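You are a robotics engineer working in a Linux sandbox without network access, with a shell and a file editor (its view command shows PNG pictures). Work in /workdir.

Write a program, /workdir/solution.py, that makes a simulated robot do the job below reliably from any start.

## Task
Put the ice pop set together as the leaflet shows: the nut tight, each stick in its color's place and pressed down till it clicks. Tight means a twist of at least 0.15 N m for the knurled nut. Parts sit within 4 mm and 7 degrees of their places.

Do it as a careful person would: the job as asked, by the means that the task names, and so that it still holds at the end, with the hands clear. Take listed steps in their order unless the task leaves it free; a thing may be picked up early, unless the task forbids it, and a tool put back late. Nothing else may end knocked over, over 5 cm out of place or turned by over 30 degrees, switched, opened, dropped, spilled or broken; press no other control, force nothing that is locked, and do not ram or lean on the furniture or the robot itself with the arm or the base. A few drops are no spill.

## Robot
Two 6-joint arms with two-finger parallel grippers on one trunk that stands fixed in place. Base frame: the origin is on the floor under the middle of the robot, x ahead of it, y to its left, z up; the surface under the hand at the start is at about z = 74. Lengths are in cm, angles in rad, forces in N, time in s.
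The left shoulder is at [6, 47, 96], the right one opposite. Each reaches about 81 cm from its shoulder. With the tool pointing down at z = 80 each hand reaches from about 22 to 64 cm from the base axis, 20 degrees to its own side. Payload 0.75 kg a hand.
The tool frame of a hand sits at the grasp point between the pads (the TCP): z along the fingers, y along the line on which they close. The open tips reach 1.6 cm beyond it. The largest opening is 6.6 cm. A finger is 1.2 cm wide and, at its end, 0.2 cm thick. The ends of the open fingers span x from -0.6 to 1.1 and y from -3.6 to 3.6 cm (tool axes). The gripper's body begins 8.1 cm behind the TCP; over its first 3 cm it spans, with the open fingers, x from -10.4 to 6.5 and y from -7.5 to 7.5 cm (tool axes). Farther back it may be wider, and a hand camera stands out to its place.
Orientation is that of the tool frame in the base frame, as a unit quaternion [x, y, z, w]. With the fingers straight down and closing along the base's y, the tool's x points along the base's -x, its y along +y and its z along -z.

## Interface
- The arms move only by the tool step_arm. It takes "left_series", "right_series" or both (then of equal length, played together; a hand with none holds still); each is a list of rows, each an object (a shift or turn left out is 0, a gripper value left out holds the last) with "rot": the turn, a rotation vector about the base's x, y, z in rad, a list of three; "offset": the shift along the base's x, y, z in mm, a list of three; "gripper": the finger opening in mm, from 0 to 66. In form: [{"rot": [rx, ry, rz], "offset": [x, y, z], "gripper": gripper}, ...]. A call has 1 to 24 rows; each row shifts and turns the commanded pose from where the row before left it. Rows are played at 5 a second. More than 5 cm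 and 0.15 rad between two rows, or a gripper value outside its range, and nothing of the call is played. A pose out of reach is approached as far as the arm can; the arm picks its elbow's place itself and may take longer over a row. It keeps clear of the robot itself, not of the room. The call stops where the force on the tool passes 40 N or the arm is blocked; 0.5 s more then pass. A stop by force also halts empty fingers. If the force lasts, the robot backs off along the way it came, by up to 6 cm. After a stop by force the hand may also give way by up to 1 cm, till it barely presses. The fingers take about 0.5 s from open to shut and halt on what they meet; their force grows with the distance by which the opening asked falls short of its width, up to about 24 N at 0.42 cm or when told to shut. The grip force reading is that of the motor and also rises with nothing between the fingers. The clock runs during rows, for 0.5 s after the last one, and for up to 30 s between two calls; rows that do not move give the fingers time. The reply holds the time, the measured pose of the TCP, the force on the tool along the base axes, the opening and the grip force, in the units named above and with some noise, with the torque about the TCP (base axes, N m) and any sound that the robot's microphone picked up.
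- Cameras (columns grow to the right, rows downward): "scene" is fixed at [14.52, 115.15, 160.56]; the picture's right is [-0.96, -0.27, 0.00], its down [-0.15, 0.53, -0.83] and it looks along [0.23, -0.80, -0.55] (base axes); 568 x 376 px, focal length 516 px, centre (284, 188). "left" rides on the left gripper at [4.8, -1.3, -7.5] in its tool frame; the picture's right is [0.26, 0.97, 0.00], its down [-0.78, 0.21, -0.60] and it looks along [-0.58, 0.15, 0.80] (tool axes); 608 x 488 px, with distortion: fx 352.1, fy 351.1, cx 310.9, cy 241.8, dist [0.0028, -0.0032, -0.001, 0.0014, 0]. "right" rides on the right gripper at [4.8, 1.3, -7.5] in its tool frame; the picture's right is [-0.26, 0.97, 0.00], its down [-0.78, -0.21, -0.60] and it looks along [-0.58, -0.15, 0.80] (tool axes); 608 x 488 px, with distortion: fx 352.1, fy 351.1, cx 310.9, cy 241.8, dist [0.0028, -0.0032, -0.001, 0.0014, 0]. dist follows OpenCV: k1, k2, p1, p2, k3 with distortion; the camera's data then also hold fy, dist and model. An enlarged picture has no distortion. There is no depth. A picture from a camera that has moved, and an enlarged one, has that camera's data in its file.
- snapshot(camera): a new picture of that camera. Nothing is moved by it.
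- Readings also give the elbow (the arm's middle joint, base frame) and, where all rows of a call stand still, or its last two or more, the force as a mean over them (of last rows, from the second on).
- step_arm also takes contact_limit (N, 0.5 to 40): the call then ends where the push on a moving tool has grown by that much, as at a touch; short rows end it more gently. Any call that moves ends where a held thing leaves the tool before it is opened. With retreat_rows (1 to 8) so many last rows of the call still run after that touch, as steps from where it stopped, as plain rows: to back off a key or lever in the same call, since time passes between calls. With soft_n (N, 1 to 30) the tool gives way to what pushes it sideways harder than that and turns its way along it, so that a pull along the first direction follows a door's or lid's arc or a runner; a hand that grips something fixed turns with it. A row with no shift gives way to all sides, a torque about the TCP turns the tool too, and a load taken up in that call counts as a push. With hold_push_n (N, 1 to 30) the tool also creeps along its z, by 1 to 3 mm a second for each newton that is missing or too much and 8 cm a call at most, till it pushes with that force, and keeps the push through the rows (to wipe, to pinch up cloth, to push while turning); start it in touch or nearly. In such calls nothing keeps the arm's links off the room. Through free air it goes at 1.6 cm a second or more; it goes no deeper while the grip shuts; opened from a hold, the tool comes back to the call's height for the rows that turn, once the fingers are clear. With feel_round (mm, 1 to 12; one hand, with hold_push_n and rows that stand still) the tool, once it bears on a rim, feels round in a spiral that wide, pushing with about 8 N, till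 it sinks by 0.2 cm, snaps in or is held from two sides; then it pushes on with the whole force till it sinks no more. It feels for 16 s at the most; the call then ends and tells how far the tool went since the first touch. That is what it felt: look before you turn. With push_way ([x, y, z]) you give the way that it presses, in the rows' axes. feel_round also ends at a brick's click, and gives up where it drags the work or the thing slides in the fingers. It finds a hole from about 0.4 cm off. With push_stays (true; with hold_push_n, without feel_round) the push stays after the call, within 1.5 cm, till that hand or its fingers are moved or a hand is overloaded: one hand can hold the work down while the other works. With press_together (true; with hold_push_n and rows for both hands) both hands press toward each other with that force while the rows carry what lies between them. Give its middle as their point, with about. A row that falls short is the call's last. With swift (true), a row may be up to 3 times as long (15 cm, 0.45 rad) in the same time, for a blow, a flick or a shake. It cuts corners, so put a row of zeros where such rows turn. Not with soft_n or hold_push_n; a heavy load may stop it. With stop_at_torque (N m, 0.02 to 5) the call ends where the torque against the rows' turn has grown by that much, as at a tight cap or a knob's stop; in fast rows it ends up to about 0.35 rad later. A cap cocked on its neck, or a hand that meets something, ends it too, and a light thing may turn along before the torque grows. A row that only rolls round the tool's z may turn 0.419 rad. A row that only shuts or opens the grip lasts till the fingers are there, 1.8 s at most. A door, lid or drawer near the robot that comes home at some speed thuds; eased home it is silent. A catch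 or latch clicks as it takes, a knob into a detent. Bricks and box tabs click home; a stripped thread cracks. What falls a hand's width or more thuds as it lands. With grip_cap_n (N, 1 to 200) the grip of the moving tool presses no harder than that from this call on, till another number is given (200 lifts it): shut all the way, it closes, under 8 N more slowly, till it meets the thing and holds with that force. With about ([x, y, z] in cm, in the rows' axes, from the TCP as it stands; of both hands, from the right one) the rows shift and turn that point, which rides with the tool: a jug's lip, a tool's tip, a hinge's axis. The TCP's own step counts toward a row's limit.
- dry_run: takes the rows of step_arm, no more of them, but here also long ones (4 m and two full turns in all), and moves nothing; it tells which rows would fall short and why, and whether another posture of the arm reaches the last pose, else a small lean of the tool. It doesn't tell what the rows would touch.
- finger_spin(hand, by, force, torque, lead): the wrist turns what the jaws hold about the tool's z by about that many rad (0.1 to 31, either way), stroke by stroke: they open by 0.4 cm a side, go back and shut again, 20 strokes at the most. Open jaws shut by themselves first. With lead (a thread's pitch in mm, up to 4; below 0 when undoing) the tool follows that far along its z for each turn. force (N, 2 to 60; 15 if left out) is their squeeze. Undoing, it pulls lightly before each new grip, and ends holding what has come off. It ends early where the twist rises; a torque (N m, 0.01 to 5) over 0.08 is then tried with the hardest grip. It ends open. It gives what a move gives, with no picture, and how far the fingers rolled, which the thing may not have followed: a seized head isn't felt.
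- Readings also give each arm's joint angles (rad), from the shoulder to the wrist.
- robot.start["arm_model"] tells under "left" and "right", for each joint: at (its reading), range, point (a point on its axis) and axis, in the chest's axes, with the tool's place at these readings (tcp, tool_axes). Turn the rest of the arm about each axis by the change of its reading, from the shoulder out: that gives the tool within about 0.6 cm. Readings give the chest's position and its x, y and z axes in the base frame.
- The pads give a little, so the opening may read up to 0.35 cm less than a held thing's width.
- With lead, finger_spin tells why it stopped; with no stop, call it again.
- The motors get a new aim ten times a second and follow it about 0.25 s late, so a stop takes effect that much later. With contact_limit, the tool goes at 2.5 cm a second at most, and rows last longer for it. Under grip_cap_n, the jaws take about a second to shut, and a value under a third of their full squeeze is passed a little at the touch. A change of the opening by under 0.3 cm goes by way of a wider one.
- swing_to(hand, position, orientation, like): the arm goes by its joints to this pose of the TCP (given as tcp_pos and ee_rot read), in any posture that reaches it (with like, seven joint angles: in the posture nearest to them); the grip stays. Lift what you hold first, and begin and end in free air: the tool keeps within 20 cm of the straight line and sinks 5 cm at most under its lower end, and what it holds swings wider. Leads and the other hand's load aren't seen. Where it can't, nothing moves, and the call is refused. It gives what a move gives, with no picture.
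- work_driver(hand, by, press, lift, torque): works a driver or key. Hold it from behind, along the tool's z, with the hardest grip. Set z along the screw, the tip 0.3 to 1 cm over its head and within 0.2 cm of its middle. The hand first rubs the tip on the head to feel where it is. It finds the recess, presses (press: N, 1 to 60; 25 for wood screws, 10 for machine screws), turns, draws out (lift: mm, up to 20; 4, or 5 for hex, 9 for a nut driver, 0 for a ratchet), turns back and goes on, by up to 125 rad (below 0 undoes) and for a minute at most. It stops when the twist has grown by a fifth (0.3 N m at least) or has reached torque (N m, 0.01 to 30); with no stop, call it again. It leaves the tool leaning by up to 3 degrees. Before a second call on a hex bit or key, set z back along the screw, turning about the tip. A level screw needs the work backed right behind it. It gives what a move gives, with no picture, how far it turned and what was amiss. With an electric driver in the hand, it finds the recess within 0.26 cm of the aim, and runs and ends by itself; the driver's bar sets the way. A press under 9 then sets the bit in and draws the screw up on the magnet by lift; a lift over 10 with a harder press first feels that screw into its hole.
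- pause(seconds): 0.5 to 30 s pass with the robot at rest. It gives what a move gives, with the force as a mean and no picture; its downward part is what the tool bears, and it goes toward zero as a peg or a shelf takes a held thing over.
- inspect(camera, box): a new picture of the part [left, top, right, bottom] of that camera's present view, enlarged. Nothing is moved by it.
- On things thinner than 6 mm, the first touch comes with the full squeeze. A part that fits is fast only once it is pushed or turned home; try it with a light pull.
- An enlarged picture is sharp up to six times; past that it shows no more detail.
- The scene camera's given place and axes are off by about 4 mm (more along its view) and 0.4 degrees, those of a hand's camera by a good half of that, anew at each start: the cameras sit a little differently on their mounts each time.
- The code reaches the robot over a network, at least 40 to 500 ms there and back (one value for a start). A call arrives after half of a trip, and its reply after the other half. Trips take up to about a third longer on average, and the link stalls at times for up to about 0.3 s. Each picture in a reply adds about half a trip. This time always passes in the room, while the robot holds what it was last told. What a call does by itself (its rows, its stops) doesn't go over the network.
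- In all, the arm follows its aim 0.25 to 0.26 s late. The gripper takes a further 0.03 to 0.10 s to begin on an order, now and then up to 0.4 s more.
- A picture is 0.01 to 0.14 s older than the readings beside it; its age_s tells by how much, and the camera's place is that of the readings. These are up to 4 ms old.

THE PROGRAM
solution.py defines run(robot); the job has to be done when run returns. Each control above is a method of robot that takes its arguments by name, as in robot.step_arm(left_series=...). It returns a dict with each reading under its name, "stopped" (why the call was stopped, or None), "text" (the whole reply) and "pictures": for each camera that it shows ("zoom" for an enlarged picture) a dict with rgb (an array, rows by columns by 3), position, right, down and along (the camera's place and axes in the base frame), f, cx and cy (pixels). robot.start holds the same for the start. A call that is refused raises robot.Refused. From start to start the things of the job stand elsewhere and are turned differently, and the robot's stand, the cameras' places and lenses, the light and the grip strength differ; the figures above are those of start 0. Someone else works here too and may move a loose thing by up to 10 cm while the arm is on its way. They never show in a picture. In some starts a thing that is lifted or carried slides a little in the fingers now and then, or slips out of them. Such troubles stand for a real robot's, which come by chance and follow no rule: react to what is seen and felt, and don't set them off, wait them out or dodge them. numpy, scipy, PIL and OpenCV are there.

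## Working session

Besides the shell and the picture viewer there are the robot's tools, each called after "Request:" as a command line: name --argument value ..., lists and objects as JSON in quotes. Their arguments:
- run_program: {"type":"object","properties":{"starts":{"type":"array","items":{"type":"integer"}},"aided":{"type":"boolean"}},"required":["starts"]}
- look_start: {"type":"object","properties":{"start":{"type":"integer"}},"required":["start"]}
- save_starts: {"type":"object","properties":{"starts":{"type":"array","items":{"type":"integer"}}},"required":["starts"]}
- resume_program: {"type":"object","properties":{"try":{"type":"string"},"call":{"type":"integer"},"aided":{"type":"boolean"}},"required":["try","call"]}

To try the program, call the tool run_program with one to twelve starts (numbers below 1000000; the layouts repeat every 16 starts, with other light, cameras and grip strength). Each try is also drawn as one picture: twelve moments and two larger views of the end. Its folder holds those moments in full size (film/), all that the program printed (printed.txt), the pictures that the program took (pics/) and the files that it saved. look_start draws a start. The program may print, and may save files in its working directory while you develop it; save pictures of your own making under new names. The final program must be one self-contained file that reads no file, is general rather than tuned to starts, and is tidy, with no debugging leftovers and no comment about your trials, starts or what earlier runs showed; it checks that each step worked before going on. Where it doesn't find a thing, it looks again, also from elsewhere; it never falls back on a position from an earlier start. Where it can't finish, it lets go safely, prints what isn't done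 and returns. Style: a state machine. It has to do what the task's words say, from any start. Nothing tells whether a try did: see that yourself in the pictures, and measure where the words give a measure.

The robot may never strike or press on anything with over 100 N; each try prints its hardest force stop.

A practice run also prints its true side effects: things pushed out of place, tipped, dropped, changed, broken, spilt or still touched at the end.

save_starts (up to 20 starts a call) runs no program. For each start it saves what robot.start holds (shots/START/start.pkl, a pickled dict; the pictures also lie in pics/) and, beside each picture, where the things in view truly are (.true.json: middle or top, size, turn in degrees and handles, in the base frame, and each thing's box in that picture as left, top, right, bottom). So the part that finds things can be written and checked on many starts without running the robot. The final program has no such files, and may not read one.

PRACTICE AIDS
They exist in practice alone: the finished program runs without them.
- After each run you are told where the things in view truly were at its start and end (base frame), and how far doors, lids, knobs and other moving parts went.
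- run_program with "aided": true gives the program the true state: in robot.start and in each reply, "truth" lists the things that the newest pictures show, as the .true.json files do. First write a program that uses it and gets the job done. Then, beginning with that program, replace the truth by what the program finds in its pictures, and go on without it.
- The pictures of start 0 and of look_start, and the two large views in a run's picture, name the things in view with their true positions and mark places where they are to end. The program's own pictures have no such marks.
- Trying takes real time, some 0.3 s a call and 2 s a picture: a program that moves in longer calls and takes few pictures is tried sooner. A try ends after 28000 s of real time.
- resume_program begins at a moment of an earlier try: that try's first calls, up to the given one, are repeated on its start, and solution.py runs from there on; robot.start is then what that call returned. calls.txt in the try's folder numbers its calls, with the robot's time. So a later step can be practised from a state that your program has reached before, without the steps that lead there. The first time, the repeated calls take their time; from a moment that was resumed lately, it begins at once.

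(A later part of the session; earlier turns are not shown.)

```bash
cd /workdir && cat src/l_hands.py src/m_job.py
```

```text
# ---------------------------------------------------------------- handling things

EMPTY = .1


def parking(arm):
    return around_shoulder(arm, .55, 32, 28, 0., -.2)


class Hands:
    """Carries out what the planner has chosen, and checks each move by sight and touch."""

    def __init__(self, rig, room):
        self.rig, self.room = rig, room

    @staticmethod
    def bulk(arm):
        """Points on the hand and on its load, in the tool frame."""
        points = hand_points(WIDEST)[0]
        return np.vstack([points, apply(arm.in_hand, arm.held.shape.cloud)]) if arm.held else points

    def raised(self, arm, T, floor):
        """A pose with the hand and its load above a level; it is drawn toward the shoulder if it has to be."""
        inward = arm.link.shoulder + unit((T[:3, 3] - arm.link.shoulder) * [1, 1, 0]) * 40 - T[:3, 3]
        upright = unit(np.cross(T[:3, 2], -EZ)) * tilt_of(T)
        for pull, right in sorted(itertools.product(np.linspace(0, 1, 11), repeat=2), key=lambda s: s[0] + 2 * s[1]):
            goal = moved(T, np.r_[upright * right, inward * [pull, pull, 0]])
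            goal = shift(z=max(floor - apply(goal, self.bulk(arm))[:, 2].min(), 0)) @ goal
            if arm.reaches(goal):
                break
        return goal

    def travel(self, arm, goal, opening=None):
        """Goes to a pose over the top of the things on the way."""
        start = arm.tool
        line = np.linspace(start[:2, 3], goal[:2, 3], 20)
        floor = 2.5 + max([TABLE + 9] + [apply(thing.pose, thing.shape.cloud)[:, 2].max() for thing in self.room.but(arm.held)
                                         if norm(line - thing.middle[:2], axis=1).min() < 20])
        for extra in range(0, 10, 2):
            up, over = (self.raised(arm, T, floor + extra) for T in (start, goal))
            postures = arm.path(arm.solve(up), arm.solve(over), 5.)
            if min(apply(arm.link.forward(q), self.bulk(arm))[:, 2].min() for q in postures) > floor - 1:
                break
        if not arm.aim_known:
            arm.move(up)
            arm.find_aim()
        arm.bias = np.zeros(6)
        arm.move(up, over, goal, pace=3. if arm.held else 4.5, opening=opening)

    def park(self, arm):
        if norm(arm.tool[:3, 3] - parking(arm)[:3, 3]) > 4:
            self.travel(arm, parking(arm), None if arm.held else WIDEST)

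    def make_room(self, arm, point):
        """Parks the other arm if it is anywhere near the way to a point."""
        other = self.rig.right if arm is self.rig.left else self.rig.left
        if norm(np.linspace(arm.tool[:2, 3], point[:2], 9) - other.tool[:2, 3], axis=1).min() < 36:
            self.park(other)

    def locate(self, thing, views, least=.4, reach=.8, turns=(0,)):
        """Corrects the place of a thing that rests where it was seen before."""
        for angle in turns:
            seen = fit(thing.at(thing.pose @ turn(EZ * angle)), views, reach, RESTING, self.room.but(thing))
            if seen.score >= least:
                break
        NOTE('locate', thing.name, thing.colour, seen.score, seen.in_view, delta(thing.pose, seen.pose) / [DEG, DEG, DEG, 1, 1, 1], keep=[seen]) #DEBUG
        if seen.score < least:
            raise Trouble(f'the {thing.name} is not where it was')
        thing.pose = seen.pose

    def inspect_load(self, arm, reach=.8):
        """Finds how the load sits in the fingers, also if it has slid or turned; gives the view that showed it."""
        view, thing = arm.look(), arm.held
        if arm.opening < EMPTY:
            raise Trouble(f'the {thing.name} has slipped out of the fingers')
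        loose = np.r_[np.array([.2, .2, .2] if thing.shape is NUT else [4, 12, 4]) * DEG, .4, .2, .4]

        def slid(step):
            T = view.tool @ shift(z=1) @ moved(np.eye(4), step) @ shift(z=-1) @ arm.in_hand
            return fit(thing.at(T), [view], reach, loose, axes=view.tool[:3, :3])

        seen = slid(np.zeros(6))
        if seen.score < .5:
            NOTE('load at first', seen.score) #DEBUG
            others = [slid(step * size) for step in np.diag([.1, .12, .1, .5, .1, .5]) for size in (-4, -3, -2, -1, 1, 2, 3, 4)]
            seen = max([seen] + others, key=lambda guess: guess.score + .06 * (guess is seen))
        NOTE('load', thing.name, seen.score, seen.in_view, delta(arm.in_hand, inv(view.tool) @ seen.pose) / [DEG, DEG, DEG, 1, 1, 1], arm.opening, keep=[seen]) #DEBUG
        if seen.score < .25:
            raise Trouble(f'the {thing.name} is not in the fingers as it should be')
        arm.in_hand, thing.pose = inv(view.tool) @ seen.pose, seen.pose
        return view

    def close_on(self, arm, thing, grasp, way):
        """Goes in from the standoff and shuts the fingers."""
        goal = thing.pose @ grasp.tool
        arm.move(pose(None, way * .46) @ goal, pace=2.)
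        e1 = arm.settle(pose(None, way * .46) @ goal, tolerance=.15)
        arm.move(goal, pace=1.)
        e2 = arm.settle(goal, tolerance=.15, tries=2)
        width = arm.grip(0)
        NOTE('grip', thing.name, grasp.part, grasp.width, width, e1[3:], e2[3:], delta(goal, arm.tool) / [DEG, DEG, DEG, 1, 1, 1]) #DEBUG
        if width < EMPTY or abs(width - grasp.width) > .62:
            arm.grip(grasp.opening)
            raise Trouble(f'the fingers missed the {thing.name}')
        arm.held, arm.in_hand, arm.taken_from = thing, inv(arm.tool) @ thing.pose, thing.pose
        arm.in_hand[1, 3] = inv(grasp.tool)[1, 3]

    def seize(self, choice):
        arm, thing, grasp = choice.arm, choice.thing, choice.grasp
        NOTE('seize', thing.name, thing.colour, thing.middle, arm.side, grasp.part, grasp.width, 'tilt', tilt_of(thing.pose @ grasp.tool) / DEG, 'then', tilt_of((choice.place[0] if len(choice.place) == 2 else choice.place) @ grasp.tool) / DEG, 'cost', choice.cost, choice.way_out) #DEBUG
        self.make_room(arm, thing.middle)
        self.travel(arm, pose(None, choice.way_in) @ thing.pose @ grasp.tool, grasp.opening)
        self.locate(thing, [arm.look()])
        self.close_on(arm, thing, grasp, choice.way_in)

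    def pick(self, choice):
        self.seize(choice)
        choice.arm.move(pose(None, choice.way_out) @ choice.arm.tool, pace=1.5)
        self.inspect_load(choice.arm)

    def lower(self, arm, place, height, tolerance=.08, point=(0, 0, 0)):
        """Brings the load to a height over its place, with one of its points as exact as asked."""
        goal = shift(z=height) @ place @ inv(arm.in_hand)
        arm.move(goal, pace=1.5)
        error = arm.settle(goal, apply(arm.in_hand, point), tolerance)
        NOTE('lower', height, error / [DEG, DEG, DEG, 1, 1, 1]) #DEBUG

    def height_over(self, arm, place):
        return (arm.tool @ arm.in_hand)[2, 3] - place[2, 3]

    def press_home(self, arm, place):
        """Presses the load down, ever harder and with a wiggle, and tells whether it snapped in."""
        snaps, circle = self.rig.snaps, np.diff(np.vstack([0 * EZ, disc(1, 0, n=8), EX, 0 * EZ]), axis=0)
        arm.move(shift(z=-.4) @ place @ inv(arm.in_hand), pace=.3)
        for radius, deeper in ((0, .3), (.2, .2), (.35, .2), (0, .5)):
            NOTE('press', self.rig.snaps > snaps, delta(place, arm.tool @ arm.in_hand) / [DEG, DEG, DEG, 1, 1, 1], arm.read('ft_force')) #DEBUG
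            if self.rig.snaps > snaps:
                break
            arm.nudge([-EZ * deeper, *(circle * radius if radius else [])])
        arm.move(arm.tool, pace=1.)
        return self.rig.snaps > snaps

    def let_go(self, arm, spare=1.2):
        if arm.held:
            arm.held.pose, arm.held = arm.tool @ arm.in_hand, None
        arm.grip(min(arm.opening + spare, WIDEST))
        arm.move(arm.tool @ shift(z=-STANDOFF), pace=2.)

    def put_down(self, arm, place):
        thing = arm.held
        self.make_room(arm, place[:3, 3])
        self.travel(arm, shift(z=3) @ place @ inv(arm.in_hand))
        self.lower(arm, place, .8, .2)
        arm.move(shift(z=-.15) @ place @ inv(arm.in_hand), pace=.5)
        NOTE('put', thing.name, place[:3, 3], self.height_over(arm, place)) #DEBUG
        self.let_go(arm, 2.)
        thing.pose = place
        self.find_again(arm, thing)

    def find_again(self, arm, thing):
        """Looks from several sides how a thing has come to lie."""
        views = [arm.look()] + self.look_around(arm, thing.middle, 2)
        seen = fit(thing, views, 1.6, FREE, self.room.but(thing))
        NOTE('again', thing.name, seen.score, delta(thing.pose, seen.pose) / [DEG, DEG, DEG, 1, 1, 1], keep=[seen]) #DEBUG
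        if seen.score < .42 or not can_rest(seen, self.room.but(thing)):
            raise Trouble(f'the {thing.name} did not stay where it was put')
        thing.pose = righted(seen.pose) if thing.shape in (NUT, STAND) else seen.pose

    def look_around(self, arm, point, count, height=18.):
        """Views of a point from different sides."""
        bearing, views = heading(point - arm.link.shoulder), []
        for spin in np.linspace(-1, 1, count) * (.3 + .45 * count) * (1 if arm.q[5] > 0 else -1):
            for lean in (0, .3, .6):
                T = downward(point * [1, 1, 0] + EZ * (TABLE + height), bearing + spin, lean, bearing)
                T = pose(None, -rot(EZ * (bearing + spin)) @ EX * .45 * (T[2, 3] - point[2]) - rot(EZ * bearing) @ EX * lean * 12) @ T
                if arm.reaches(T) and self.room.hand_gap([T], WIDEST, self.room.but(arm.held)) > 1:
                    self.travel(arm, T, None if arm.held else WIDEST)
                    views.append(arm.look())
                    break
        return views

    def pass_over(self, place, taking):
        """The left hand takes the right hand's stick by its handle."""
        left, right = self.rig.arms
        stick = right.held
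        self.make_room(right, place[:3, 3])
        self.travel(right, place @ inv(right.in_hand))
        own = self.inspect_load(right, .5)
        self.travel(left, stick.pose @ taking.tool @ shift(z=-STANDOFF - 1), taking.opening)
        seen = fit(stick, [left.look(), own], 1.2)
        NOTE('meet', seen.score, delta(stick.pose, seen.pose) / [DEG, DEG, DEG, 1, 1, 1], keep=[seen]) #DEBUG
        if seen.score < .35:
            raise Trouble('the left hand does not see the stick')
        stick.pose = seen.pose
        self.close_on(left, stick, taking, stick.pose[:3, 2] * STANDOFF)
        self.let_go(right, 2.)
        self.inspect_load(left)


# ---------------------------------------------------------------- the state machine

State = enum.Enum('State', 'CALIBRATE SURVEY STAND FRAME NUT SCREW TIGHTEN MOLDS STICKS CHECK RECOVER LEAVE DONE')
LEAFLET = ('blue', 'purple', 'pink', 'pink', 'purple', 'blue')
STROKE, SNUG, TIGHT, FIRM_TWIST, WRIST_FRICTION = 5.4, .1, .15, .35, .1
PATIENCE = 5


def cheapest(choices):
    return min(choices, key=lambda choice: choice.cost, default=NO_CHOICE)


def sits(thing, seat, slack=.4):
    """Whether a thing is in this seat, either way round."""
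    off = inv(seat) @ thing.pose
    return norm(off[:3, 3]) < slack and off[2, 2] > .98 and (abs(off[0, 0]) > .98 or thing.shape is NUT)


class Job:
    """Each state is a method that does one step and gives the next state."""

    def __init__(self, robot):
        self.rig = Rig(robot)
        self.left, self.right = self.rig.arms
        self.room = self.planner = self.hands = None
        self.tight, self.clicked, self.troubles = False, set(), collections.Counter()

    def run(self, state=State.CALIBRATE):
        while state is not State.DONE:
            CHECKPOINT(self, state) #DEBUG
            try:
                state = getattr(self, state.name.lower())()
            except (Trouble, self.rig.robot.Refused) as trouble:
                print(f'{state.name}: {trouble}')
                NOTE('TROUBLE', trouble) #DEBUG
                self.troubles[state] += 1
                state = State.RECOVER

    # ------------------------------------------------ what is where

    def all(self, shape):
        return [thing for thing in self.room.things if thing.shape is shape]

    def the(self, shape):
        if not self.all(shape):
            raise Trouble('a part has not been found')
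        return self.all(shape)[0]

    def seat(self, shape, slot=None):
        height = {FRAME: 0, NUT: FRAME_THICK, MOLD: FRAME_THICK - FLANGE_Z, STICK: FRAME_THICK - FLANGE_Z + MOLD_TOP}
        return self.the(STAND).pose @ shift(*((0, 0) if slot is None else SLOTS[slot]), POST_TOP + height[shape])

    def seated(self, shape, slot=None, slack=.4):
        return next((thing for thing in self.all(shape) if sits(thing, self.seat(shape, slot), slack)
                     and thing.colour in (None, LEAFLET[slot or 0])), None)

    def assembled(self):
        parts = [self.the(STAND), self.seated(FRAME), self.seated(NUT, slack=1.5)]
        parts += [self.seated(shape, slot, .9) for shape in (MOLD, STICK) for slot in range(6)]
        return [part for part in parts if part and part is not self.left.held]

    def loose(self, shape):
        return [thing for thing in self.all(shape) if thing not in self.assembled()]

    def locate_set(self, views):
        """Corrects the place of the stand and of all that is on it."""
        parts = self.assembled()
        leader = self.seated(FRAME) or self.the(STAND)
        before = leader.pose
        self.hands.locate(leader, views, turns=[0] + [sign * k * 5 * DEG for k in range(1, 19) for sign in (-1, 1)])
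        for part in parts:
            if part is not leader:
                part.pose = leader.pose @ inv(before) @ part.pose

    def shift_aside(self, things, shunned=None, depth=2):
        """Lays one of these things where it is handier, or else one that is in its way; tells whether it did."""
        small = [thing for shape in (MOLD, STICK, NUT) for thing in self.loose(shape)]
        for (grasps, limit), ignored in itertools.product(((grasps_of, 13.), (skew_grasps_of, 40.)), ([], small)[:depth]):
            choice = cheapest(self.planner.take(thing, self.rig.arms, grasps(thing.shape),
                                                self.planner.onto_table(thing, shunned), limit, ignored) for thing in things)
            if choice.thing and not ignored:
                self.hands.pick(choice)
                self.hands.put_down(choice.arm, choice.place)
                return True
            if choice.thing:
                points, wanted = swept(approach(choice.thing.pose @ choice.grasp.tool, choice.way_in), choice.grasp.opening)
                in_the_way = [thing for thing in small if thing is not choice.thing
                              and (thing.shape.distance(apply(inv(thing.pose), points)) < wanted).any()]
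                if self.shift_aside(in_the_way, points, depth - 1):
                    return True
        return False

    def make_handy(self, things):
        if not self.shift_aside(things):
            raise Trouble(f'no way to take the {things[0].name}' if things else 'a part has not been found')
< truncated lines 295-301 >
...round_shoulder(arm, -.6, 45, 28, .2, .2)]:
                arm.move(T, pace=4.8)
                views.append(arm.look())
            arm.move(parking(arm))
        return views

    def calibrate(self):
        for arm in self.rig.arms:
            arm.find_aim()
            arm.move(parking(arm), opening=WIDEST)
        views = self.survey_views()
        calibration = Calibration(views, self.rig.arms)
        calibration.by_texture()
        finder = Finder(views)
        plates = finder.stand() + finder.frame()
        molds = finder.upright_molds(6)
        plates += [board for board in finder.boards() if board.shape is STICK_BOARD]
        for thing in plates + molds:
            x, y, z = thing.pose[:3, 3]
            thing.pose = level(x, y, z if thing in molds else TABLE + 1.95 * (thing.shape is FRAME), heading(thing.pose[:, 0]))
        calibration.by_shapes(plates + molds, [freedom(tilt=.03, height=.5 if t in molds else .01) for t in plates + molds])
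        for view in views:
            view.mask_fingers()
        self.take_stock(views, [])
        return State.STAND

    def take_stock(self, views, expected):
        """Checks the things that were known, searches for all others and maps the table."""
        known = []
        for thing in expected:
            seen = fit(thing, views_of(thing.middle, views, 10), .5, freedom(tilt=3, height=.3), [t for t in expected if t is not thing])
            NOTE('stock', thing.name, seen.score, seen.in_view) #DEBUG
            if seen.score > .42:
                thing.pose = seen.pose
                known.append(thing)
        finder = Finder(views, known)

        def lacking(shape, count=1, colour=None):
            return count - sum(thing.shape is shape and thing.colour == colour for thing in finder.known)

        if lacking(STAND):
            finder.stand()
        if lacking(FRAME):
            finder.frame()
        if lacking(MOLD, 6):
            finder.upright_molds(lacking(MOLD, 6))
        if lacking(MOLD_BOARD) or lacking(STICK_BOARD):
            finder.boards()
        Room(views, finder.known)
        for colour in set(LEAFLET):
            if lacking(STICK, 2, colour):
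                finder.sticks(colour, lacking(STICK, 2, colour))
        if lacking(NUT):
            finder.nut()
        if lacking(MOLD, 6):
            finder.lying_molds(lacking(MOLD, 6))
        self.room = Room(views, finder.known)
        self.planner, self.hands = Planner(self.rig, self.room), Hands(self.rig, self.room)

    def survey(self):
        self.take_stock(self.survey_views(), self.room.things)
        return State.STAND

    def stand(self):
        """Sets the stand where the left hand can work on it from straight above."""
        stand, arm = self.the(STAND), self.left
        if abs(span(arm, stand.middle) - EASY_SPAN) < 11 or self.seated(FRAME):
            return State.FRAME
        haul = self.planner.haul(stand, arm, LIFTING_SPAN - 2 * self.troubles[State.STAND])
        track = np.vstack([apply(stand.pose, ring(11.5 + t, 6.2 + t, 1.6, 0)) + haul * t / 1.5 for t in (0, 1.5 * haul.any())])
        track = spatial.Delaunay(track[:, :2])
        in_the_way = [thing for shape in (MOLD, STICK, NUT) for thing in self.all(shape)
                      if track.find_simplex(apply(thing.pose, shape.cloud)[:, :2]).max() >= 0]
        if self.shift_aside(in_the_way, self.room.cells[track.find_simplex(self.room.cells) >= 0]):
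            return State.STAND
        choice = self.planner.take(stand, [arm], grasps_of(STAND), self.planner.onto_table(stand), 20.)
        if not choice.thing:
            raise Trouble('no way to take the stand')
        self.hands.seize(choice)
        NOTE('haul', haul, span(arm, stand.middle)) #DEBUG
        if haul.any():
            arm.move(pose(None, haul + EZ * .5) @ arm.tool, pace=1.)
        arm.move(shift(z=4) @ arm.tool, pace=1.)
        self.hands.inspect_load(arm)
        self.hands.put_down(arm, choice.place)
        stand.pose = level(*stand.pose[:3, 3], heading(stand.pose[:, 0]))
        return State.STAND

    def frame(self):
        frame, arm = self.the(FRAME), self.left
        if self.seated(FRAME):
            return State.NUT
        choice = self.planner.take(frame, [arm], grasps_by(FRAME, 'middle'), self.planner.into(frame, [self.seat(FRAME)], 5), 15.)
        if not choice.thing:
            self.make_handy([frame])
            return State.FRAME
        way_round = inv(self.seat(FRAME)) @ choice.place
        views = []
        for back in (7., 0.):
            self.hands.travel(arm, shift(z=5) @ choice.place @ choice.grasp.tool @ shift(x=back), WIDEST)
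            views.append(arm.look())
        self.locate_set(views)
        self.hands.pick(choice)
        place = self.seat(FRAME) @ way_round
        self.hands.travel(arm, shift(z=4) @ place @ inv(arm.in_hand))
        self.hands.inspect_load(arm, .5)
        self.hands.lower(arm, place, STUD_TOP - POST_TOP + .5)
        arm.move(shift(z=-.3) @ place @ inv(arm.in_hand), pace=.4)
        NOTE('frame down', delta(place, arm.tool @ arm.in_hand) / [DEG, DEG, DEG, 1, 1, 1]) #DEBUG
        if self.hands.height_over(arm, place) > .5:
            raise Trouble('the frame did not go over the pins')
        self.hands.let_go(arm)
        frame.pose = place
        self.locate_set([arm.look()])
        return State.FRAME

    def over_stud(self, wrist):
        """The nut's seat, turned so that the left hand holds the nut there with its last joint at this angle."""
        seat = self.seat(NUT)
        return seat @ turn(EZ * (self.left.solve(seat @ BY_TOP.tool)[5] - wrist))

    def nut(self):
        nut, arm = self.the(NUT), self.left
        if self.seated(NUT, slack=1.5):
            return State.MOLDS if self.tight else State.SCREW
        nut.pose = righted(nut.pose)
        choice = self.planner.take(nut, [arm], grasps_by(NUT, 'top'), lambda *_: (0, self.seat(NUT)))
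        if not choice.thing:
            self.make_handy([nut])
            return State.NUT
        self.hands.pick(choice)
        arm.in_hand = arm.in_hand @ choice.grasp.tool @ inv(BY_TOP.tool)
        self.hands.travel(arm, shift(z=5) @ self.over_stud(-STROKE / 2) @ inv(arm.in_hand))
        self.locate_set([self.hands.inspect_load(arm, .5)])
        place = self.over_stud(-STROKE / 2)
        self.hands.lower(arm, place, 1.6)
        arm.move(shift(z=THREAD - .4) @ place @ inv(arm.in_hand), pace=.3)
        NOTE('nut down', delta(place, arm.tool @ arm.in_hand) / [DEG, DEG, DEG, 1, 1, 1], arm.read('ft_force')) #DEBUG
        arm.roll(STROKE, stop_at_torque=SNUG)
        NOTE('nut started', (arm.tool @ arm.in_hand - place)[:3, 3], arm.read('ft_force'), arm.twist) #DEBUG
        self.hands.let_go(arm)
        nut.pose = shift(z=THREAD) @ place
        return State.SCREW

    def take_nut(self, wrist):
        """Takes the nut on its stud, with the last joint at this angle."""
        arm = self.left
        if norm(arm.tool[:3, 3] - self.the(NUT).middle) > 2:
            self.hands.travel(arm, self.over_stud(wrist) @ BY_TOP.tool @ shift(z=-3), BY_TOP.opening)
        self.locate_set([arm.look()])
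        goal = self.over_stud(wrist) @ BY_TOP.tool
        if norm(delta(goal, arm.tool)[3:]) > .5:
            arm.move(goal, pace=1.)
        e = arm.settle(goal, tolerance=.1)
        NOTE('take nut', e[3:]) #DEBUG
        if abs(arm.grip(0) - BY_TOP.width) > .3:
            raise Trouble('the nut is not on its stud')

    def screw(self):
        """Runs the nut down stroke by stroke; a light push keeps the stand from turning along."""
        arm = self.left
        for _ in range(12):
            self.take_nut(-STROKE / 2)
            arm.nudge([-EZ * .4] * 2)
            free = arm.roll(STROKE, stop_at_torque=SNUG)
            NOTE('stroke', free, arm.q[5], (arm.tool - self.seat(NUT))[:3, 3], arm.read('ft_force'), arm.twist) #DEBUG
            if not free:
                self.hands.let_go(arm)
                return State.TIGHTEN
            arm.nudge([EZ * .8])
            arm.grip(BY_TOP.opening)
            arm.roll(-STROKE)
        raise Trouble('the nut does not run down')

    def tighten(self):
        arm, nut = self.left, self.the(NUT)
        views = [arm.look()]
        self.locate_set(views)
        seen = max((fit(nut.at(shift(z=z) @ self.seat(NUT)), views, .3, freedom(.1, 1, .02, .3)) for z in (0, .4, .8)),
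                   key=lambda thing: thing.score)
        NOTE('nut height', seen.score, delta(self.seat(NUT), seen.pose)[3:], keep=[seen]) #DEBUG
        if seen.score < .3:
            raise Trouble('the nut is not on its stud')
        nut.pose, twists = seen.pose, [0]
        if not self.seated(NUT, slack=.3):
            return State.SCREW
        self.take_nut(-1.)
        arm.nudge([-EZ * .4] * 3)
        while len(twists) < 40 and np.mean(twists[-2:]) < FIRM_TWIST:
            arm.roll(.03 if twists[-1] > TIGHT else .07)
            twists.append(arm.twist)
        NOTE('tighten', np.array(twists), arm.read('ft_force')) #DEBUG
        arm.roll(-.03)
        arm.nudge([EZ * 1.2])
        self.hands.let_go(arm)
        self.tight = np.mean(sorted(twists)[-3:]) > TIGHT + WRIST_FRICTION
        return State.MOLDS if self.tight else State.SCREW

    def molds(self):
        arm, free = self.left, [slot for slot in range(6) if not self.seated(MOLD, slot)]
        if not free:
            return State.STICKS
        seats, choice = [self.seat(MOLD, slot) for slot in free], NO_CHOICE
        for mold in self.loose(MOLD):
            choice = cheapest([choice, self.planner.take(mold, [arm], grasps_by(MOLD, 'neck'), self.planner.into(mold, seats, 10), min(choice.cost, 9.))])
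        if not choice.thing:
            self.make_handy(self.loose(MOLD))
            return State.MOLDS
        mold, on_stand = choice.thing, inv(self.the(STAND).pose) @ choice.place
        self.hands.pick(choice)
        self.hands.travel(arm, shift(z=10) @ choice.place @ inv(arm.in_hand))
        self.locate_set([self.hands.inspect_load(arm, .5)])
        place = self.the(STAND).pose @ on_stand
        self.hands.lower(arm, place, 7., .2)
        self.hands.lower(arm, place, 2., .1, EZ * FLANGE_Z)
        arm.move(shift(z=-.1) @ place @ inv(arm.in_hand), pace=.7)
        NOTE('mold down', delta(place, arm.tool @ arm.in_hand) / [DEG, DEG, DEG, 1, 1, 1]) #DEBUG
        if self.hands.height_over(arm, place) > .8:
            raise Trouble('the mold did not go into its slot')
        self.hands.let_go(arm, 1.)
        mold.pose = place
        self.hands.locate(mold, [arm.look()], reach=.4)
        return State.MOLDS

    def sticks(self):
        arm, choice = self.left, NO_CHOICE
        if len(self.clicked) == len(SLOTS):
            return State.CHECK
        waiting = [slot for slot in range(6) if slot not in self.clicked]
        for slot in waiting:
            if self.seated(STICK, slot, .9):
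                return self.press_again(slot)

        def into_mold(stick):
            return self.planner.into(stick, [self.seat(STICK, slot) for slot in waiting if LEAFLET[slot] == stick.colour], 7)

        for stick in self.loose(STICK):
            for hand, grasps, sequel in ((arm, grasps_by(STICK, 'handle'), into_mold(stick)),
                                         (self.right, grasps_of(STICK), self.planner.hand_over)):
                choice = cheapest([choice, self.planner.take(stick, [hand], grasps, sequel, min(choice.cost, 9.))])
        if not choice.thing:
            self.make_handy(self.loose(STICK))
            return State.STICKS
        stick, place = choice.thing, choice.place
        self.hands.pick(choice)
        if choice.arm is not arm:
            self.hands.pass_over(*choice.place)
            _, place = into_mold(stick)(arm, BY_HANDLE._replace(tool=inv(arm.in_hand)), np.inf)
            if place is None:
                raise Trouble('the mold is out of reach')
        slot = next(slot for slot in waiting if sits(stick.at(place), self.seat(STICK, slot)))
        on_stand = inv(self.the(STAND).pose) @ place
        self.hands.travel(arm, shift(z=7) @ place @ inv(arm.in_hand))
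        self.locate_set([self.hands.inspect_load(arm)])
        self.hands.lower(arm, self.the(STAND).pose @ on_stand, 6., .2, EZ * BLADE_END)
        for _ in range(3):
            place = self.the(STAND).pose @ on_stand
            self.hands.lower(arm, place, 1., .07)
            if self.hands.press_home(arm, place):
                self.hands.let_go(arm)
                stick.pose = place
                self.clicked.add(slot)
                return State.STICKS
            arm.move(shift(z=2.5) @ arm.tool, pace=1.)
            self.locate_set([self.hands.inspect_load(arm)])
        raise Trouble('the stick did not click')

    def press_again(self, slot):
        """Presses home a stick that stands loose in its mold."""
        stick = self.seated(STICK, slot, .9)
        choice = self.planner.take(stick, [self.left], grasps_by(STICK, 'handle'), self.planner.into(stick, [stick.pose], 0))
        if not choice.thing:
            raise Trouble('no way to take the stick')
        self.hands.seize(choice)
        if not self.hands.press_home(self.left, min(both_ways(self.seat(STICK, slot)), key=lambda T: norm(delta(T, stick.pose)))):
            raise Trouble('the stick did not click')
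        self.hands.let_go(self.left)
        self.clicked.add(slot)
        return State.STICKS

    def check(self):
        views = self.hands.look_around(self.left, self.the(NUT).middle, 4, 21.)
        self.locate_set(views)
        for part in self.assembled(): #DEBUG
            seen = fit(part, views, .4, freedom(3, 3, .3, .3), self.room.but(part)) #DEBUG
            NOTE('check', part.name, seen.score, seen.in_view, delta(part.pose, seen.pose) / [DEG, DEG, DEG, 1, 1, 1]) #DEBUG
        self.hands.park(self.left); self.hands.park(self.right); self.survey() #DEBUG
        return State.LEAVE

    def recover(self):
        """Empties and parks both hands, so that the table can be looked over anew."""
        if sum(self.troubles.values()) > PATIENCE + 4:
            return State.DONE
        for arm in self.rig.arms:
            thing = arm.held
            if thing and arm.opening > .12 and thing is not (self.right.held if arm is self.left else None):
                grasp = Grasp(inv(arm.in_hand), arm.opening, min(arm.opening + 1.2, WIDEST), 0, None)
                _, place = self.planner.onto_table(thing)(arm, grasp, np.inf)
                self.hands.put_down(arm, arm.taken_from if place is None else place)
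            elif arm.tool[2, 3] < TABLE + 20:
                self.hands.let_go(arm, .6)
            arm.held = None
            self.hands.park(arm)
        return State.SURVEY if sum(self.troubles.values()) <= PATIENCE else State.LEAVE

    def leave(self):
        for arm in self.rig.arms:
            self.hands.park(arm)
        return State.DONE


def run(robot):
    Job(robot).run()
```

```bash
cd /workdir && cat src/g_fit.py src/i_find.py src/j_room.py
```

```text
# ---------------------------------------------------------------- fitting shapes to pictures

class Thing:
    """A shape at a pose in the base frame."""

    def __init__(self, name, shape, T, colour=None):
        self.name, self.shape, self.pose, self.colour = name, shape, T, colour
        self.score = 0.

    def at(self, T):
        return Thing(self.name, self.shape, T, self.colour)

    @property
    def middle(self):
        return apply(self.pose, self.shape.middle)

    def hides(self, eye, points):
        rays = points - eye
        near = norm(np.cross(rays, self.middle - eye), axis=1) < self.shape.radius * norm(rays, axis=1)
        if near.any():
            back = inv(self.pose)
            near[near] = self.shape.hides(apply(back, eye), apply(back, points[near]))
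        return near


class Edges:
    """The steps in a picture that lie across a thing's edges, within some reach of where they are expected."""

    def __init__(self, view, thing, reach, others):
        self.view = view
        shape, C = thing.shape, view.pose
        to_camera = inv(C) @ thing.pose
        index, _ = shape.seen_edges(inv(to_camera)[:3, 3], thing.colour is None)
        local = apply(to_camera, shape.point[index])
        index = index[view.sees(view.pixels(local)) & (local[:, 2] > 1)]
        for other in others:
            index = index[~other.hides(C[:3, 3], apply(thing.pose, shape.point[index]) * .995 + C[:3, 3] * .005)]
        self.points = shape.point[index]
        if len(index) < 6:
            self.points = self.points[:0]
            return
        local = apply(to_camera, self.points)
        pixels = view.pixels(local)
        self.zoom = view.f / local[:, 2]

        def in_picture(directions):
            return (view.pixels(local + directions @ to_camera[:3, :3].T * .001) - pixels) / .001

        along = in_picture(shape.tangent[index])
        stretch = norm(along, axis=1) + 1e-9
        along /= stretch[:, None]
        self.normal = along[:, ::-1] * [1, -1]
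        outward = (self.normal * in_picture(shape.face_a[index] + shape.face_b[index])).sum(1)
        self.normal[outward < 0] *= -1
        self.weight = shape.length[index] * np.minimum(stretch / self.zoom, 1)
        span = int(np.clip(reach * np.median(self.zoom), 4, 70))
        steps = np.arange(-span - 2, span + 3)
        line = pixels[:, None] + steps[:, None] * self.normal[:, None]
        a, b = (view.sample(view.smooth, line + side * along[:, None]) for side in (1, -1))
        slope = norm((a + b)[:, 2:] - (a + b)[:, :-2], axis=2) / 4
        before, here, after = slope[:, :-2], slope[:, 1:-1], slope[:, 2:]
        clean = (np.maximum(here - norm(a - b, axis=2)[:, 2:-2] / 2, 0) / (3.5 if shape in (STICK, NUT) else 6)) ** 1.5
        strength = clean / (clean + 1) * ((here > before) & (here >= after) & view.sees(line[:, 2:-2]))
        if thing.colour:
            tint = view.sample(view.tint(thing.colour), line) / 255
            inner, outer = ndimage.maximum_filter1d(tint, 3)[:, :-4], ndimage.minimum_filter1d(tint, 5)[:, 4:]
            strength *= np.clip((inner - outer) / .4, 0, 1)
        offset = steps[2:-2] + np.clip((before - after) / (2 * (before + after - 2 * here) - 1e-6), -.5, .5)
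        best = np.argsort(-strength, axis=1)[:, :5]
        self.strength = np.take_along_axis(strength, best, 1)
        self.found = np.take_along_axis(offset, best, 1) + (pixels * self.normal).sum(1, keepdims=True)

    def expected(self, to_camera):
        return (self.view.pixels(apply(to_camera, self.points)) * self.normal).sum(1)

    def match(self, T, slack):
        """For each edge point: the step nearby, how well it matches and the spread of its place in pixels."""
        spread = np.hypot(slack * self.zoom, 1.)
        expected = self.expected(inv(self.view.pose) @ T)
        off = self.found - expected[:, None]
        likely = self.strength * np.exp(-.5 * (off / spread[:, None]) ** 2)
        return expected + (likely ** 2 * off).sum(1) / ((likely ** 2).sum(1) + 1e-9), likely.max(1), spread

    def equations(self, T, slack, pivot):
        """Normal equations for a turn about the pivot and a shift, along the base's axes."""
        found, likely, spread = self.match(T, slack)
        C = self.view.pose
        local = apply(inv(C) @ T, self.points)
        pull = np.c_[self.normal, -(self.normal * local[:, :2]).sum(1) / local[:, 2]] * self.zoom[:, None] @ C[:3, :3].T
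        J = np.c_[np.cross(apply(T, self.points) - pivot, pull), pull]
        w = likely * self.weight / spread ** 2 * min(2., 60 / self.weight.sum())
        return J.T @ (J * w[:, None]), J.T @ (w * (found - self.expected(inv(C) @ T)))


def edges_of(thing, views, reach, others=()):
    return [e for e in (Edges(view, thing, reach, others) for view in views) if len(e.points)]


def freedom(tilt=20., yaw=20., level=3., height=3.):
    """How far a fit may stray from its first guess: in degrees and cm."""
    return np.array([tilt * DEG, tilt * DEG, yaw * DEG, level, level, height])


FREE, RESTING = freedom(), freedom(tilt=.3, height=.06)


def fit(thing, views, reach, free=FREE, others=(), axes=np.eye(3)):
    """The thing moved to where its edges match the views best, with the share that matches as its score."""
    thing, anchor = thing.at(thing.pose), thing.pose @ pose(None, thing.shape.middle)
    both = np.kron(np.eye(2), axes)
    prior = both @ np.diag(free ** -2.) @ both.T
    while True:
        edges = edges_of(thing, views, reach, others)
        for slack in np.geomspace(reach / 2, reach / 5, 5):
            centred = thing.pose @ pose(None, thing.shape.middle)
            sums = [e.equations(thing.pose, slack, thing.middle) for e in edges]
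            step = np.linalg.solve(prior + sum(H for H, _ in sums), prior @ delta(centred, anchor) + sum(b for _, b in sums))
            thing.pose = moved(centred, step) @ pose(None, -thing.shape.middle)
        if reach < .3:
            break
        reach = max(reach / 2, .25)
    rate(thing, edges)
    return thing


def rate(thing, edges):
    """Notes how much of the thing's edges is in view, in cm, and which share of them the pictures bear out."""
    thing.in_view = sum(e.weight.sum() for e in edges)
    thing.score = sum(e.match(thing.pose, .07)[1] @ e.weight for e in edges) / (thing.in_view + 1.)
    return thing.score


def views_of(point, views, count):
    """The nearest views that have this point in sight."""
    seeing = [v for v in views if v.sees(v.project(point[None]))[0] and (point - v.pose[:3, 3]) @ v.pose[:3, 2] > 1]
    return sorted(seeing, key=lambda v: norm(v.pose[:3, 3] - point))[:count]


# ---------------------------------------------------------------- finding things

WORKSPACE = np.array([[20., -66.], [86., 96.]])


class Plan:
    """The views of a level area laid over each other; edges at a chosen height add up, all others blur."""

    def __init__(self, views, area=WORKSPACE, cell=.2):
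        self.views, self.corner, self.cell = views, area[0], cell
        self.size = ((area[1] - area[0]) / cell).astype(int)
        self.fields = {}

    def lay(self, view, image, z):
        """A picture as it falls on the level z, and where it is of use."""
        back = inv(view.pose)
        lens = np.array([[view.f, 0, view.centre[0]], [0, view.f, view.centre[1]], [0, 0, 1]])
        warp = lens @ np.c_[back[:3, :2] * self.cell, apply(back, [*self.corner, z])]
        flat, clear = (cv2.warpPerspective(source, warp, tuple(self.size), flags=cv2.WARP_INVERSE_MAP | how)
                       for source, how in ((image, cv2.INTER_LINEAR), (view.clear, cv2.INTER_NEAREST)))
        foot = ((view.pose[:2, 3] - self.corner) / self.cell).astype(int)
        return flat, clear & cv2.circle(np.zeros_like(clear), foot.tolist(), int(36 / self.cell), 1, -1)

    def field(self, z):
        if z not in self.fields:
            total, count = np.zeros((*self.size[::-1], 2), np.float32), np.zeros(self.size[::-1], np.float32)
            for view in self.views:
                blur = self.cell * view.f / max(view.pose[2, 3] - z, 5) * .4
                flat, clear = self.lay(view, cv2.GaussianBlur(view.rgb, (0, 0), blur), z)
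                gx, gy = (cv2.Sobel(flat, cv2.CV_32F, *order, scale=1 / 8) for order in ((1, 0), (0, 1)))
                xx, yy, xy = (cv2.transform(a * b, np.ones((1, 3))) for a, b in ((gx, gx), (gy, gy), (gx, gy)))
                total += np.dstack([yy - xx, -2 * xy]) * (clear / (xx + yy + 50))[..., None]
                count += clear
            self.fields[z] = cv2.GaussianBlur(total / (count[..., None] + min(1., len(self.views) / 6)), (0, 0), .6)
        return self.fields[z]

    def search(self, thing, height, count, depth=.2, turns=np.pi, apart=2.5):
        """The likeliest places for a thing that rests as given, by its edges at a height above the table."""
        shape, field = thing.shape, self.field(TABLE + height)
        index, _ = shape.seen_edges(apply(inv(thing.pose), thing.middle + [.1, .1, 1000]), True)
        points, tangents = apply(thing.pose, shape.point[index]), shape.tangent[index] @ thing.pose[:3, :3].T
        weight = shape.length[index] * norm(tangents[:, :2], axis=1) * (np.abs(points[:, 2] - TABLE - height) < depth)
        half = int(shape.radius / self.cell) + 2
        padded = cv2.copyMakeBorder(field, half, half, half, half, cv2.BORDER_CONSTANT)
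        best, yaws = np.full(field.shape[:2], -1., np.float32), np.zeros(field.shape[:2])
        for yaw in np.arange(0, turns, .45 / norm((points - thing.middle)[weight > 0, :2], axis=1).max()):
            cells = np.round((points - thing.middle) @ rot(EZ * yaw).T / self.cell).astype(int) + half
            angle = 2 * (np.arctan2(tangents[:, 1], tangents[:, 0]) + yaw)
            template = np.zeros((2 * half + 1, 2 * half + 1, 2), np.float32)
            np.add.at(template, (cells[:, 1], cells[:, 0]), np.c_[np.cos(angle), np.sin(angle)] * weight[:, None])
            score = cv2.matchTemplate(padded, template, cv2.TM_CCORR) / weight.sum()
            yaws[score > best] = yaw
            best = np.maximum(best, score)
        places = []
        for _ in range(count):
            row, column = np.unravel_index(best.argmax(), best.shape)
            x, y = self.corner + np.array([column, row]) * self.cell
            places.append(thing.at(level(x, y, 0, yaws[row, column]) @ shift(*-thing.middle[:2]) @ thing.pose))
            places[-1].score = best[row, column]
            cv2.circle(best, (int(column), int(row)), int(apart / self.cell), -1, -1)
        return places

    def volume(self, colour):
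        """For cells above the table, by x, y and z: the share of the views that see this colour there."""
        layers = []
        for z in TABLE + np.arange(0, 10, self.cell):
            laid = [self.lay(view, view.tint(colour), z) for view in self.views]
            seen = np.sum([clear for _, clear in laid], axis=0) + min(.5, len(self.views) / 10)
            layers.append((np.sum([flat * clear for flat, clear in laid], axis=0) / 255 / seen).T)
        return np.dstack(layers).astype(np.float32)

    def search_colour(self, thing, rotations, count):
        """Groups of likely poses for a coloured thing: its colour fills it and does not surround it."""
        shape, volume = thing.shape, self.volume(thing.colour)
        grid = np.stack(np.meshgrid(*[np.arange(-12, 13) * .6] * 3), -1).reshape(-1, 3) + [0, 0, .2]
        distance = shape.distance(grid)
        inside, shell = grid[distance < 0], grid[(distance > .6) & (distance < 1.1)][::5]
        slim = 1 / (norm(inside[:, None] - inside, axis=2) < 1.3).sum(1)
        weights = np.r_[slim / slim.sum(), np.full(len(shell), -1 / len(shell))].astype(np.float32)
        dense = ndimage.uniform_filter(volume, 3)
        seeds = np.argwhere((dense > .3) & (dense - ndimage.uniform_filter(volume, (15, 15, 1)) > .17)
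                            & (dense > .75 * ndimage.maximum_filter(dense, 5)))
        if not len(seeds):
            return []
        padded = np.pad(volume, 16)
        strides = np.array(padded.strides) // padded.itemsize
        points = np.vstack([inside, shell]) - inside.mean(0)
        scores = np.array([padded.ravel('K')[((seeds + 16) @ strides)[:, None]
                                             + np.round(points @ R.T / self.cell).astype(int) @ strides] @ weights
                           for R in rotations])
        places, groups = seeds * self.cell + [*self.corner, TABLE], []
        while len(groups) < count and scores.max() > .15:
            near = norm(places - places[scores.max(0).argmax()], axis=1) < 2.2
            local, group = np.where(near, scores, 0), []
            while len(group) < 3 and local.max() > .15:
                r, seed = np.unravel_index(local.argmax(), local.shape)
                group.append(thing.at(pose(rotations[r], places[seed]) @ pose(None, -inside.mean(0))))
                local[(rotations[:, :, 2] @ rotations[r, :, 2] > .88)
                      & (np.abs(rotations[:, :, 0] @ rotations[r, :, 0]) > .6)] = 0
            groups.append(group)
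            scores[:, near] = 0
        return groups


def rotations_of(tilts, rolls):
    return np.array([rot(EZ * yaw * DEG) @ rot(EY * tilt * DEG) @ rot(EZ * roll * DEG)
                     for yaw in range(0, 360, 15) for tilt in tilts for roll in rolls])


def can_rest(thing, others):
    """Whether a thing could lie like this: borne by something, and not sunk into anything."""
    points = apply(thing.pose, thing.shape.cloud)
    lowest = points[:, 2].min() - TABLE
    borne = lowest < .45 or thing.shape is FRAME
    for other in others:
        if norm(other.middle - thing.middle) < other.shape.radius + thing.shape.radius:
            upright = thing.pose[2, 2] > .9 and thing.shape not in (NUT, other.shape)
            gaps = other.shape.distance(apply(inv(other.pose), points), hollow=upright)
            if (gaps < -.3).mean() > .06 or (gaps < .15).mean() > (.6 if upright else .4):
                return False
            borne |= gaps.min() < .45
    return borne and lowest > -.45


class Finder:
    """Finds the things of the job in some views of an area."""

    def __init__(self, views, known=(), area=WORKSPACE):
        self.views, self.known = views, list(known)
        self.fine, self.coarse = Plan(views, area), Plan(views, area, .5)

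    def choose(self, groups, count, least, free=FREE, reach=.8):
        """The best of the guesses after fitting; those that fit badly or lie inside other things drop out."""
        def fitted(guess, views):
            return fit(guess, views_of(guess.middle, self.views, views), reach, free, self.known)

        def score(thing):
            return thing.score

        rough = [max((fitted(guess, 5) for guess in group), key=score) for group in groups]
        chosen = []
        for thing in sorted((fitted(t, 10) for t in rough if t.score > least * .7), key=score, reverse=True):
            if can_rest(thing, self.known): NOTE('found', thing.name, thing.colour, thing.score, thing.in_view, thing.middle) #DEBUG
            if (len(chosen) < count and thing.score > least and thing.in_view > 3 * thing.shape.radius
                    and can_rest(thing, self.known)):
                chosen.append(thing)
                self.known.append(thing)
        return chosen

    def plate(self, name, shape, heights, top, least=.5, turns=1):
        guesses = [guess for z in heights for guess in self.fine.search(Thing(name, shape, shift(z=TABLE + z)), z + top, 2)]
        if turns == 2:
            middle = shape.point[np.abs(shape.point[:, 2] - top) < .1].mean(0)
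            guesses += [g.at(g.pose @ pose(rot(EZ * np.pi), middle) @ pose(None, -middle)) for g in guesses]
        return self.choose([[guess] for guess in guesses], 1, least, freedom(tilt=1, height=.3))

    def stand(self):
        return self.plate('stand', STAND, [0], .8)

    def frame(self):
        return self.plate('frame', FRAME, [2], FRAME_THICK) or self.plate('frame', FRAME, [0, 1, 3, POST_TOP], FRAME_THICK)

    def boards(self):
        return (self.plate('mold board', MOLD_BOARD, [0], 3., .35, 2)
                + self.plate('stick board', STICK_BOARD, [0], 6.5, .35, 2))

    def upright_molds(self, count):
        guesses = self.fine.search(Thing('mold', MOLD, shift(z=TABLE + .2)), MOLD_TOP + .2, count + 3)
        return self.choose([[guess] for guess in guesses], count, .42, freedom(tilt=3, height=.5))

    def lying_molds(self, count):
        groups = []
        for roll, z in ((np.pi / 2, 1.45), (0, 2.45)) if count else ():
            lying = Thing('mold', MOLD, pose(rot(EY * 83 * DEG) @ rot(EZ * roll), EZ * (TABLE + z)) @ pose(None, -MOLD.middle))
            for guess in self.fine.search(lying, z + .4, 16, depth=2., turns=2 * np.pi, apart=1.5):
                groups.append([guess, guess.at(pose(rot(EZ * np.pi), guess.middle) @ pose(None, -guess.middle) @ guess.pose)])
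        return self.choose(groups, count, .42, reach=1.)

    def sticks(self, colour, count):
        rotations = rotations_of((0, 20, 68, 80, 92, 104, 115, 128), (0, 45, 90, 135))
        return self.choose(self.coarse.search_colour(Thing('stick', STICK, None, colour), rotations, count + 4), count, .42)

    def is_dark(self, point):
        """Whether a spot is without colour and no brighter than its pictures are on the whole."""
        seen = [(v.sample(v.smooth, v.project(point[None]))[0], v.smooth[v.clear > 0][::97].mean())
                for v in views_of(point, self.views, 6)]
        return bool(seen) and np.median([max(rgb.mean() / mean, np.ptp(rgb) / (.4 * rgb.max() + 1)) for rgb, mean in seen]) < 1

    def nut(self):
        for tilt, z, top, depth in ((0, .85, NUT_TOP + .1, .2), (np.pi / 2, 1.15, 1.5, 1.)):
            resting = Thing('nut', NUT, pose(rot(EY * tilt), EZ * (TABLE + z)) @ pose(None, -NUT.middle))
            guesses = [[guess] for guess in self.fine.search(resting, top, 60, depth, 2 * tilt + .01, 1.5)
                       if self.is_dark(guess.middle) and can_rest(guess.at(shift(z=.3) @ guess.pose), self.known)]
            found = self.choose(guesses[:8], 1, .45, freedom(tilt=3, height=.5))
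            if found:
                return found
        return []


# ---------------------------------------------------------------- free room

# The rail, the motor, the bracket, the camera and the wrist: least and most x, half width in y, least and most z.
HAND_BOXES = ((-2.2, 1.7, 7.5, -9.4, -6.8), (-4.2, 1.5, 2.5, -13., -8.3), (-11.8, -4.2, 2.4, -13.5, -9.2),
              (3.5, 6.4, 2.3, -9., -6.8), (-3.5, 3.5, 3.5, -23., -13.))


@functools.cache
def hand_points(opening):
    """Points on the hand in its tool frame, and how much room each of them wants."""
    points = []
    for tip, root in finger_solids(opening)[:2]:
        for t in np.linspace(0, 1, 12) ** 1.5:
            corners = tip + (root - tip) * t
            points += [corners, (corners + np.roll(corners, 1, 0)) / 2][:1 + (t > .2)]
    for x0, x1, y, z0, z1 in HAND_BOXES:
        grid = np.stack(np.meshgrid(*[np.linspace(a, b, int((b - a) / 2.6) + 2) for a, b in ((x0, x1), (-y, y), (z0, z1))]), -1)
        skin = np.ones(grid.shape[:3], bool)
        skin[1:-1, 1:-1, :-1] = False
        points.append(grid[skin])
    points = np.vstack(points)
    return points, np.minimum(.1 + .09 * (FINGER_TIP - points[:, 2]), 1.2)


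def swept(poses, opening):
    """Points on the hand at all these poses, and how much room each of them wants."""
    points, wanted = hand_points(round(opening, 1))
    return np.vstack([apply(T, points) for T in poses]), np.tile(wanted, len(poses))


def risk(gap):
    """The cost of passing something with this much room to spare."""
    return 2 * max(.5 - gap, 0) ** 2 + 12 * min(gap, 0) ** 2


def middle_value(values):
    """The median along the first axis of those values that are known."""
    values = np.sort(values, axis=0)
    count = np.isfinite(values).sum(0, keepdims=True)
    return sum(np.take_along_axis(values, k, 0)[0] for k in (count // 2, (count - 1) // 2)) / 2


class Room:
    """The things of the job, and a map of the table with whatever else is on it."""
    AREA, CELL = np.array([[14., -70.], [94., 104.]]), .5

    def __init__(self, views, things):
        self.things = things
        plan = Plan(views, self.AREA, self.CELL)
        self.cells = np.stack(np.meshgrid(*map(np.arange, plan.size), indexing='ij'), -1) * self.CELL + self.AREA[0]
        layers = []
        for view in views:
            flat, clear = plan.lay(view, np.log(view.smooth + 4), TABLE)
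            layers.append(np.where(clear[..., None], flat, np.nan).transpose(1, 0, 2))
        layers, casts = np.array(layers), np.zeros((len(views), 1, 1, 3), np.float32)
        for _ in range(8):
            colours = middle_value(layers - casts)
            casts[:, 0, 0] = [middle_value((layer - colours)[::2, ::2].reshape(-1, 3)) for layer in layers]
            casts = np.nan_to_num(casts)
        gray = middle_value(colours[self.footprint([t for t in things if t.shape.radius > 10])])
        for arm in {view.arm for view in views}:
            own = gray + np.median([cast[0, 0] for cast, view in zip(casts, views) if view.arm is arm], axis=0)
            arm.gray = own[[0, 2]] - own[1]
        red, blue = (colours[..., k] - colours[..., 1] - gray[k] + gray[1] for k in (0, 2))
        light = np.exp(colours[..., 1])
        self.dbg = red, blue, light, colours #DEBUG
        vivid, hue = np.hypot(red, blue), np.arctan2(blue, red) / DEG
        wood = (vivid > .15) & (hue > HUES['wood'][0]) & (hue < HUES['wood'][1])
        usual = np.median(light[wood])
        plain = (wood & (light > .72 * usual) & (light < 1.4 * usual)) | ((vivid < .2) & (light < 1.02 * usual) & (light > .5 * usual))
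        covered = ndimage.binary_dilation(self.footprint(things), iterations=5)
        self.front = np.percentile(self.cells[ndimage.binary_opening(plain & wood, iterations=3), 0], .5)
        other = ~(plain | covered) & (self.cells[..., 0] > self.front + 2)
        other = ndimage.binary_opening(np.pad(other, 8, 'edge'), np.ones((3, 3)))
        other = ndimage.binary_closing(other, np.ones((9, 9)))[8:-8, 8:-8]
        self.bare = ~other & ((self.cells > [self.front, WORKSPACE[0, 1] + 12]) & (self.cells < WORKSPACE[1] - 6)).all(2)
        pale = ndimage.uniform_filter(((vivid < .2) & (light > 1.1 * usual)) * 1., 11) > .3
        checked = ndimage.uniform_filter(((np.abs(hue + 15) < 25) & (vivid > .15) & (light > .8 * usual)) * 1., 17) > .15
        tallest = np.where(checked, 1., np.where(pale | np.isnan(light), 27., 8.))
        self.height = np.minimum(2.5 * self.CELL * ndimage.distance_transform_edt(other), tallest)
        filled = self.height[..., None] > np.arange(0, 32, self.CELL)
        self.gaps = (ndimage.distance_transform_edt(~filled) * self.CELL).astype(np.float32) - .2 - filled

    def footprint(self, things):
        covered = np.zeros(self.cells.shape[:2], np.uint8)
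        for thing in things:
            for corners in thing.shape.corners:
                cells = np.round((apply(thing.pose, corners)[:, :2] - self.AREA[0]) / self.CELL).astype(np.int32)
                cv2.fillConvexPoly(covered, cv2.convexHull(cells[:, ::-1].copy()), 1)
        return covered > 0

    def look_up(self, grid, points):
        cells = np.round((points - [*self.AREA[0], TABLE]) / self.CELL).astype(int)[..., :grid.ndim]
        return grid[tuple(np.moveaxis(np.clip(cells, 0, np.array(grid.shape) - 1), -1, 0))]

    def but(self, *things):
        return [thing for thing in self.things if thing not in things]

    def elbow_room(self, thing):
        """For each cell of the table, how far it is from the table's edge and from everything but this thing."""
        return ndimage.distance_transform_edt(self.bare & ~self.footprint(self.but(thing))) * self.CELL

    def distances(self, points, things):
        """How far points are from these things and from whatever else is on the table."""
        gaps = self.look_up(self.gaps, points)
        for thing in things:
            local = apply(inv(thing.pose), points)
            near = (np.abs(local - thing.shape.middle) < thing.shape.half + 2.5).all(1)
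            if near.any():
                gaps[near] = np.minimum(gaps[near], thing.shape.distance(local[near], hollow=True))
        return gaps

    def hand_gap(self, poses, opening, things):
        """The least room that the hand has beyond what it wants; minus infinity where it would touch."""
        points, wanted = swept(poses, opening)
        gaps = np.minimum(self.distances(points, things), points[:, 2] - TABLE)
        return np.where(gaps > wanted / 4 - .15, gaps - wanted, -np.inf).min()
```

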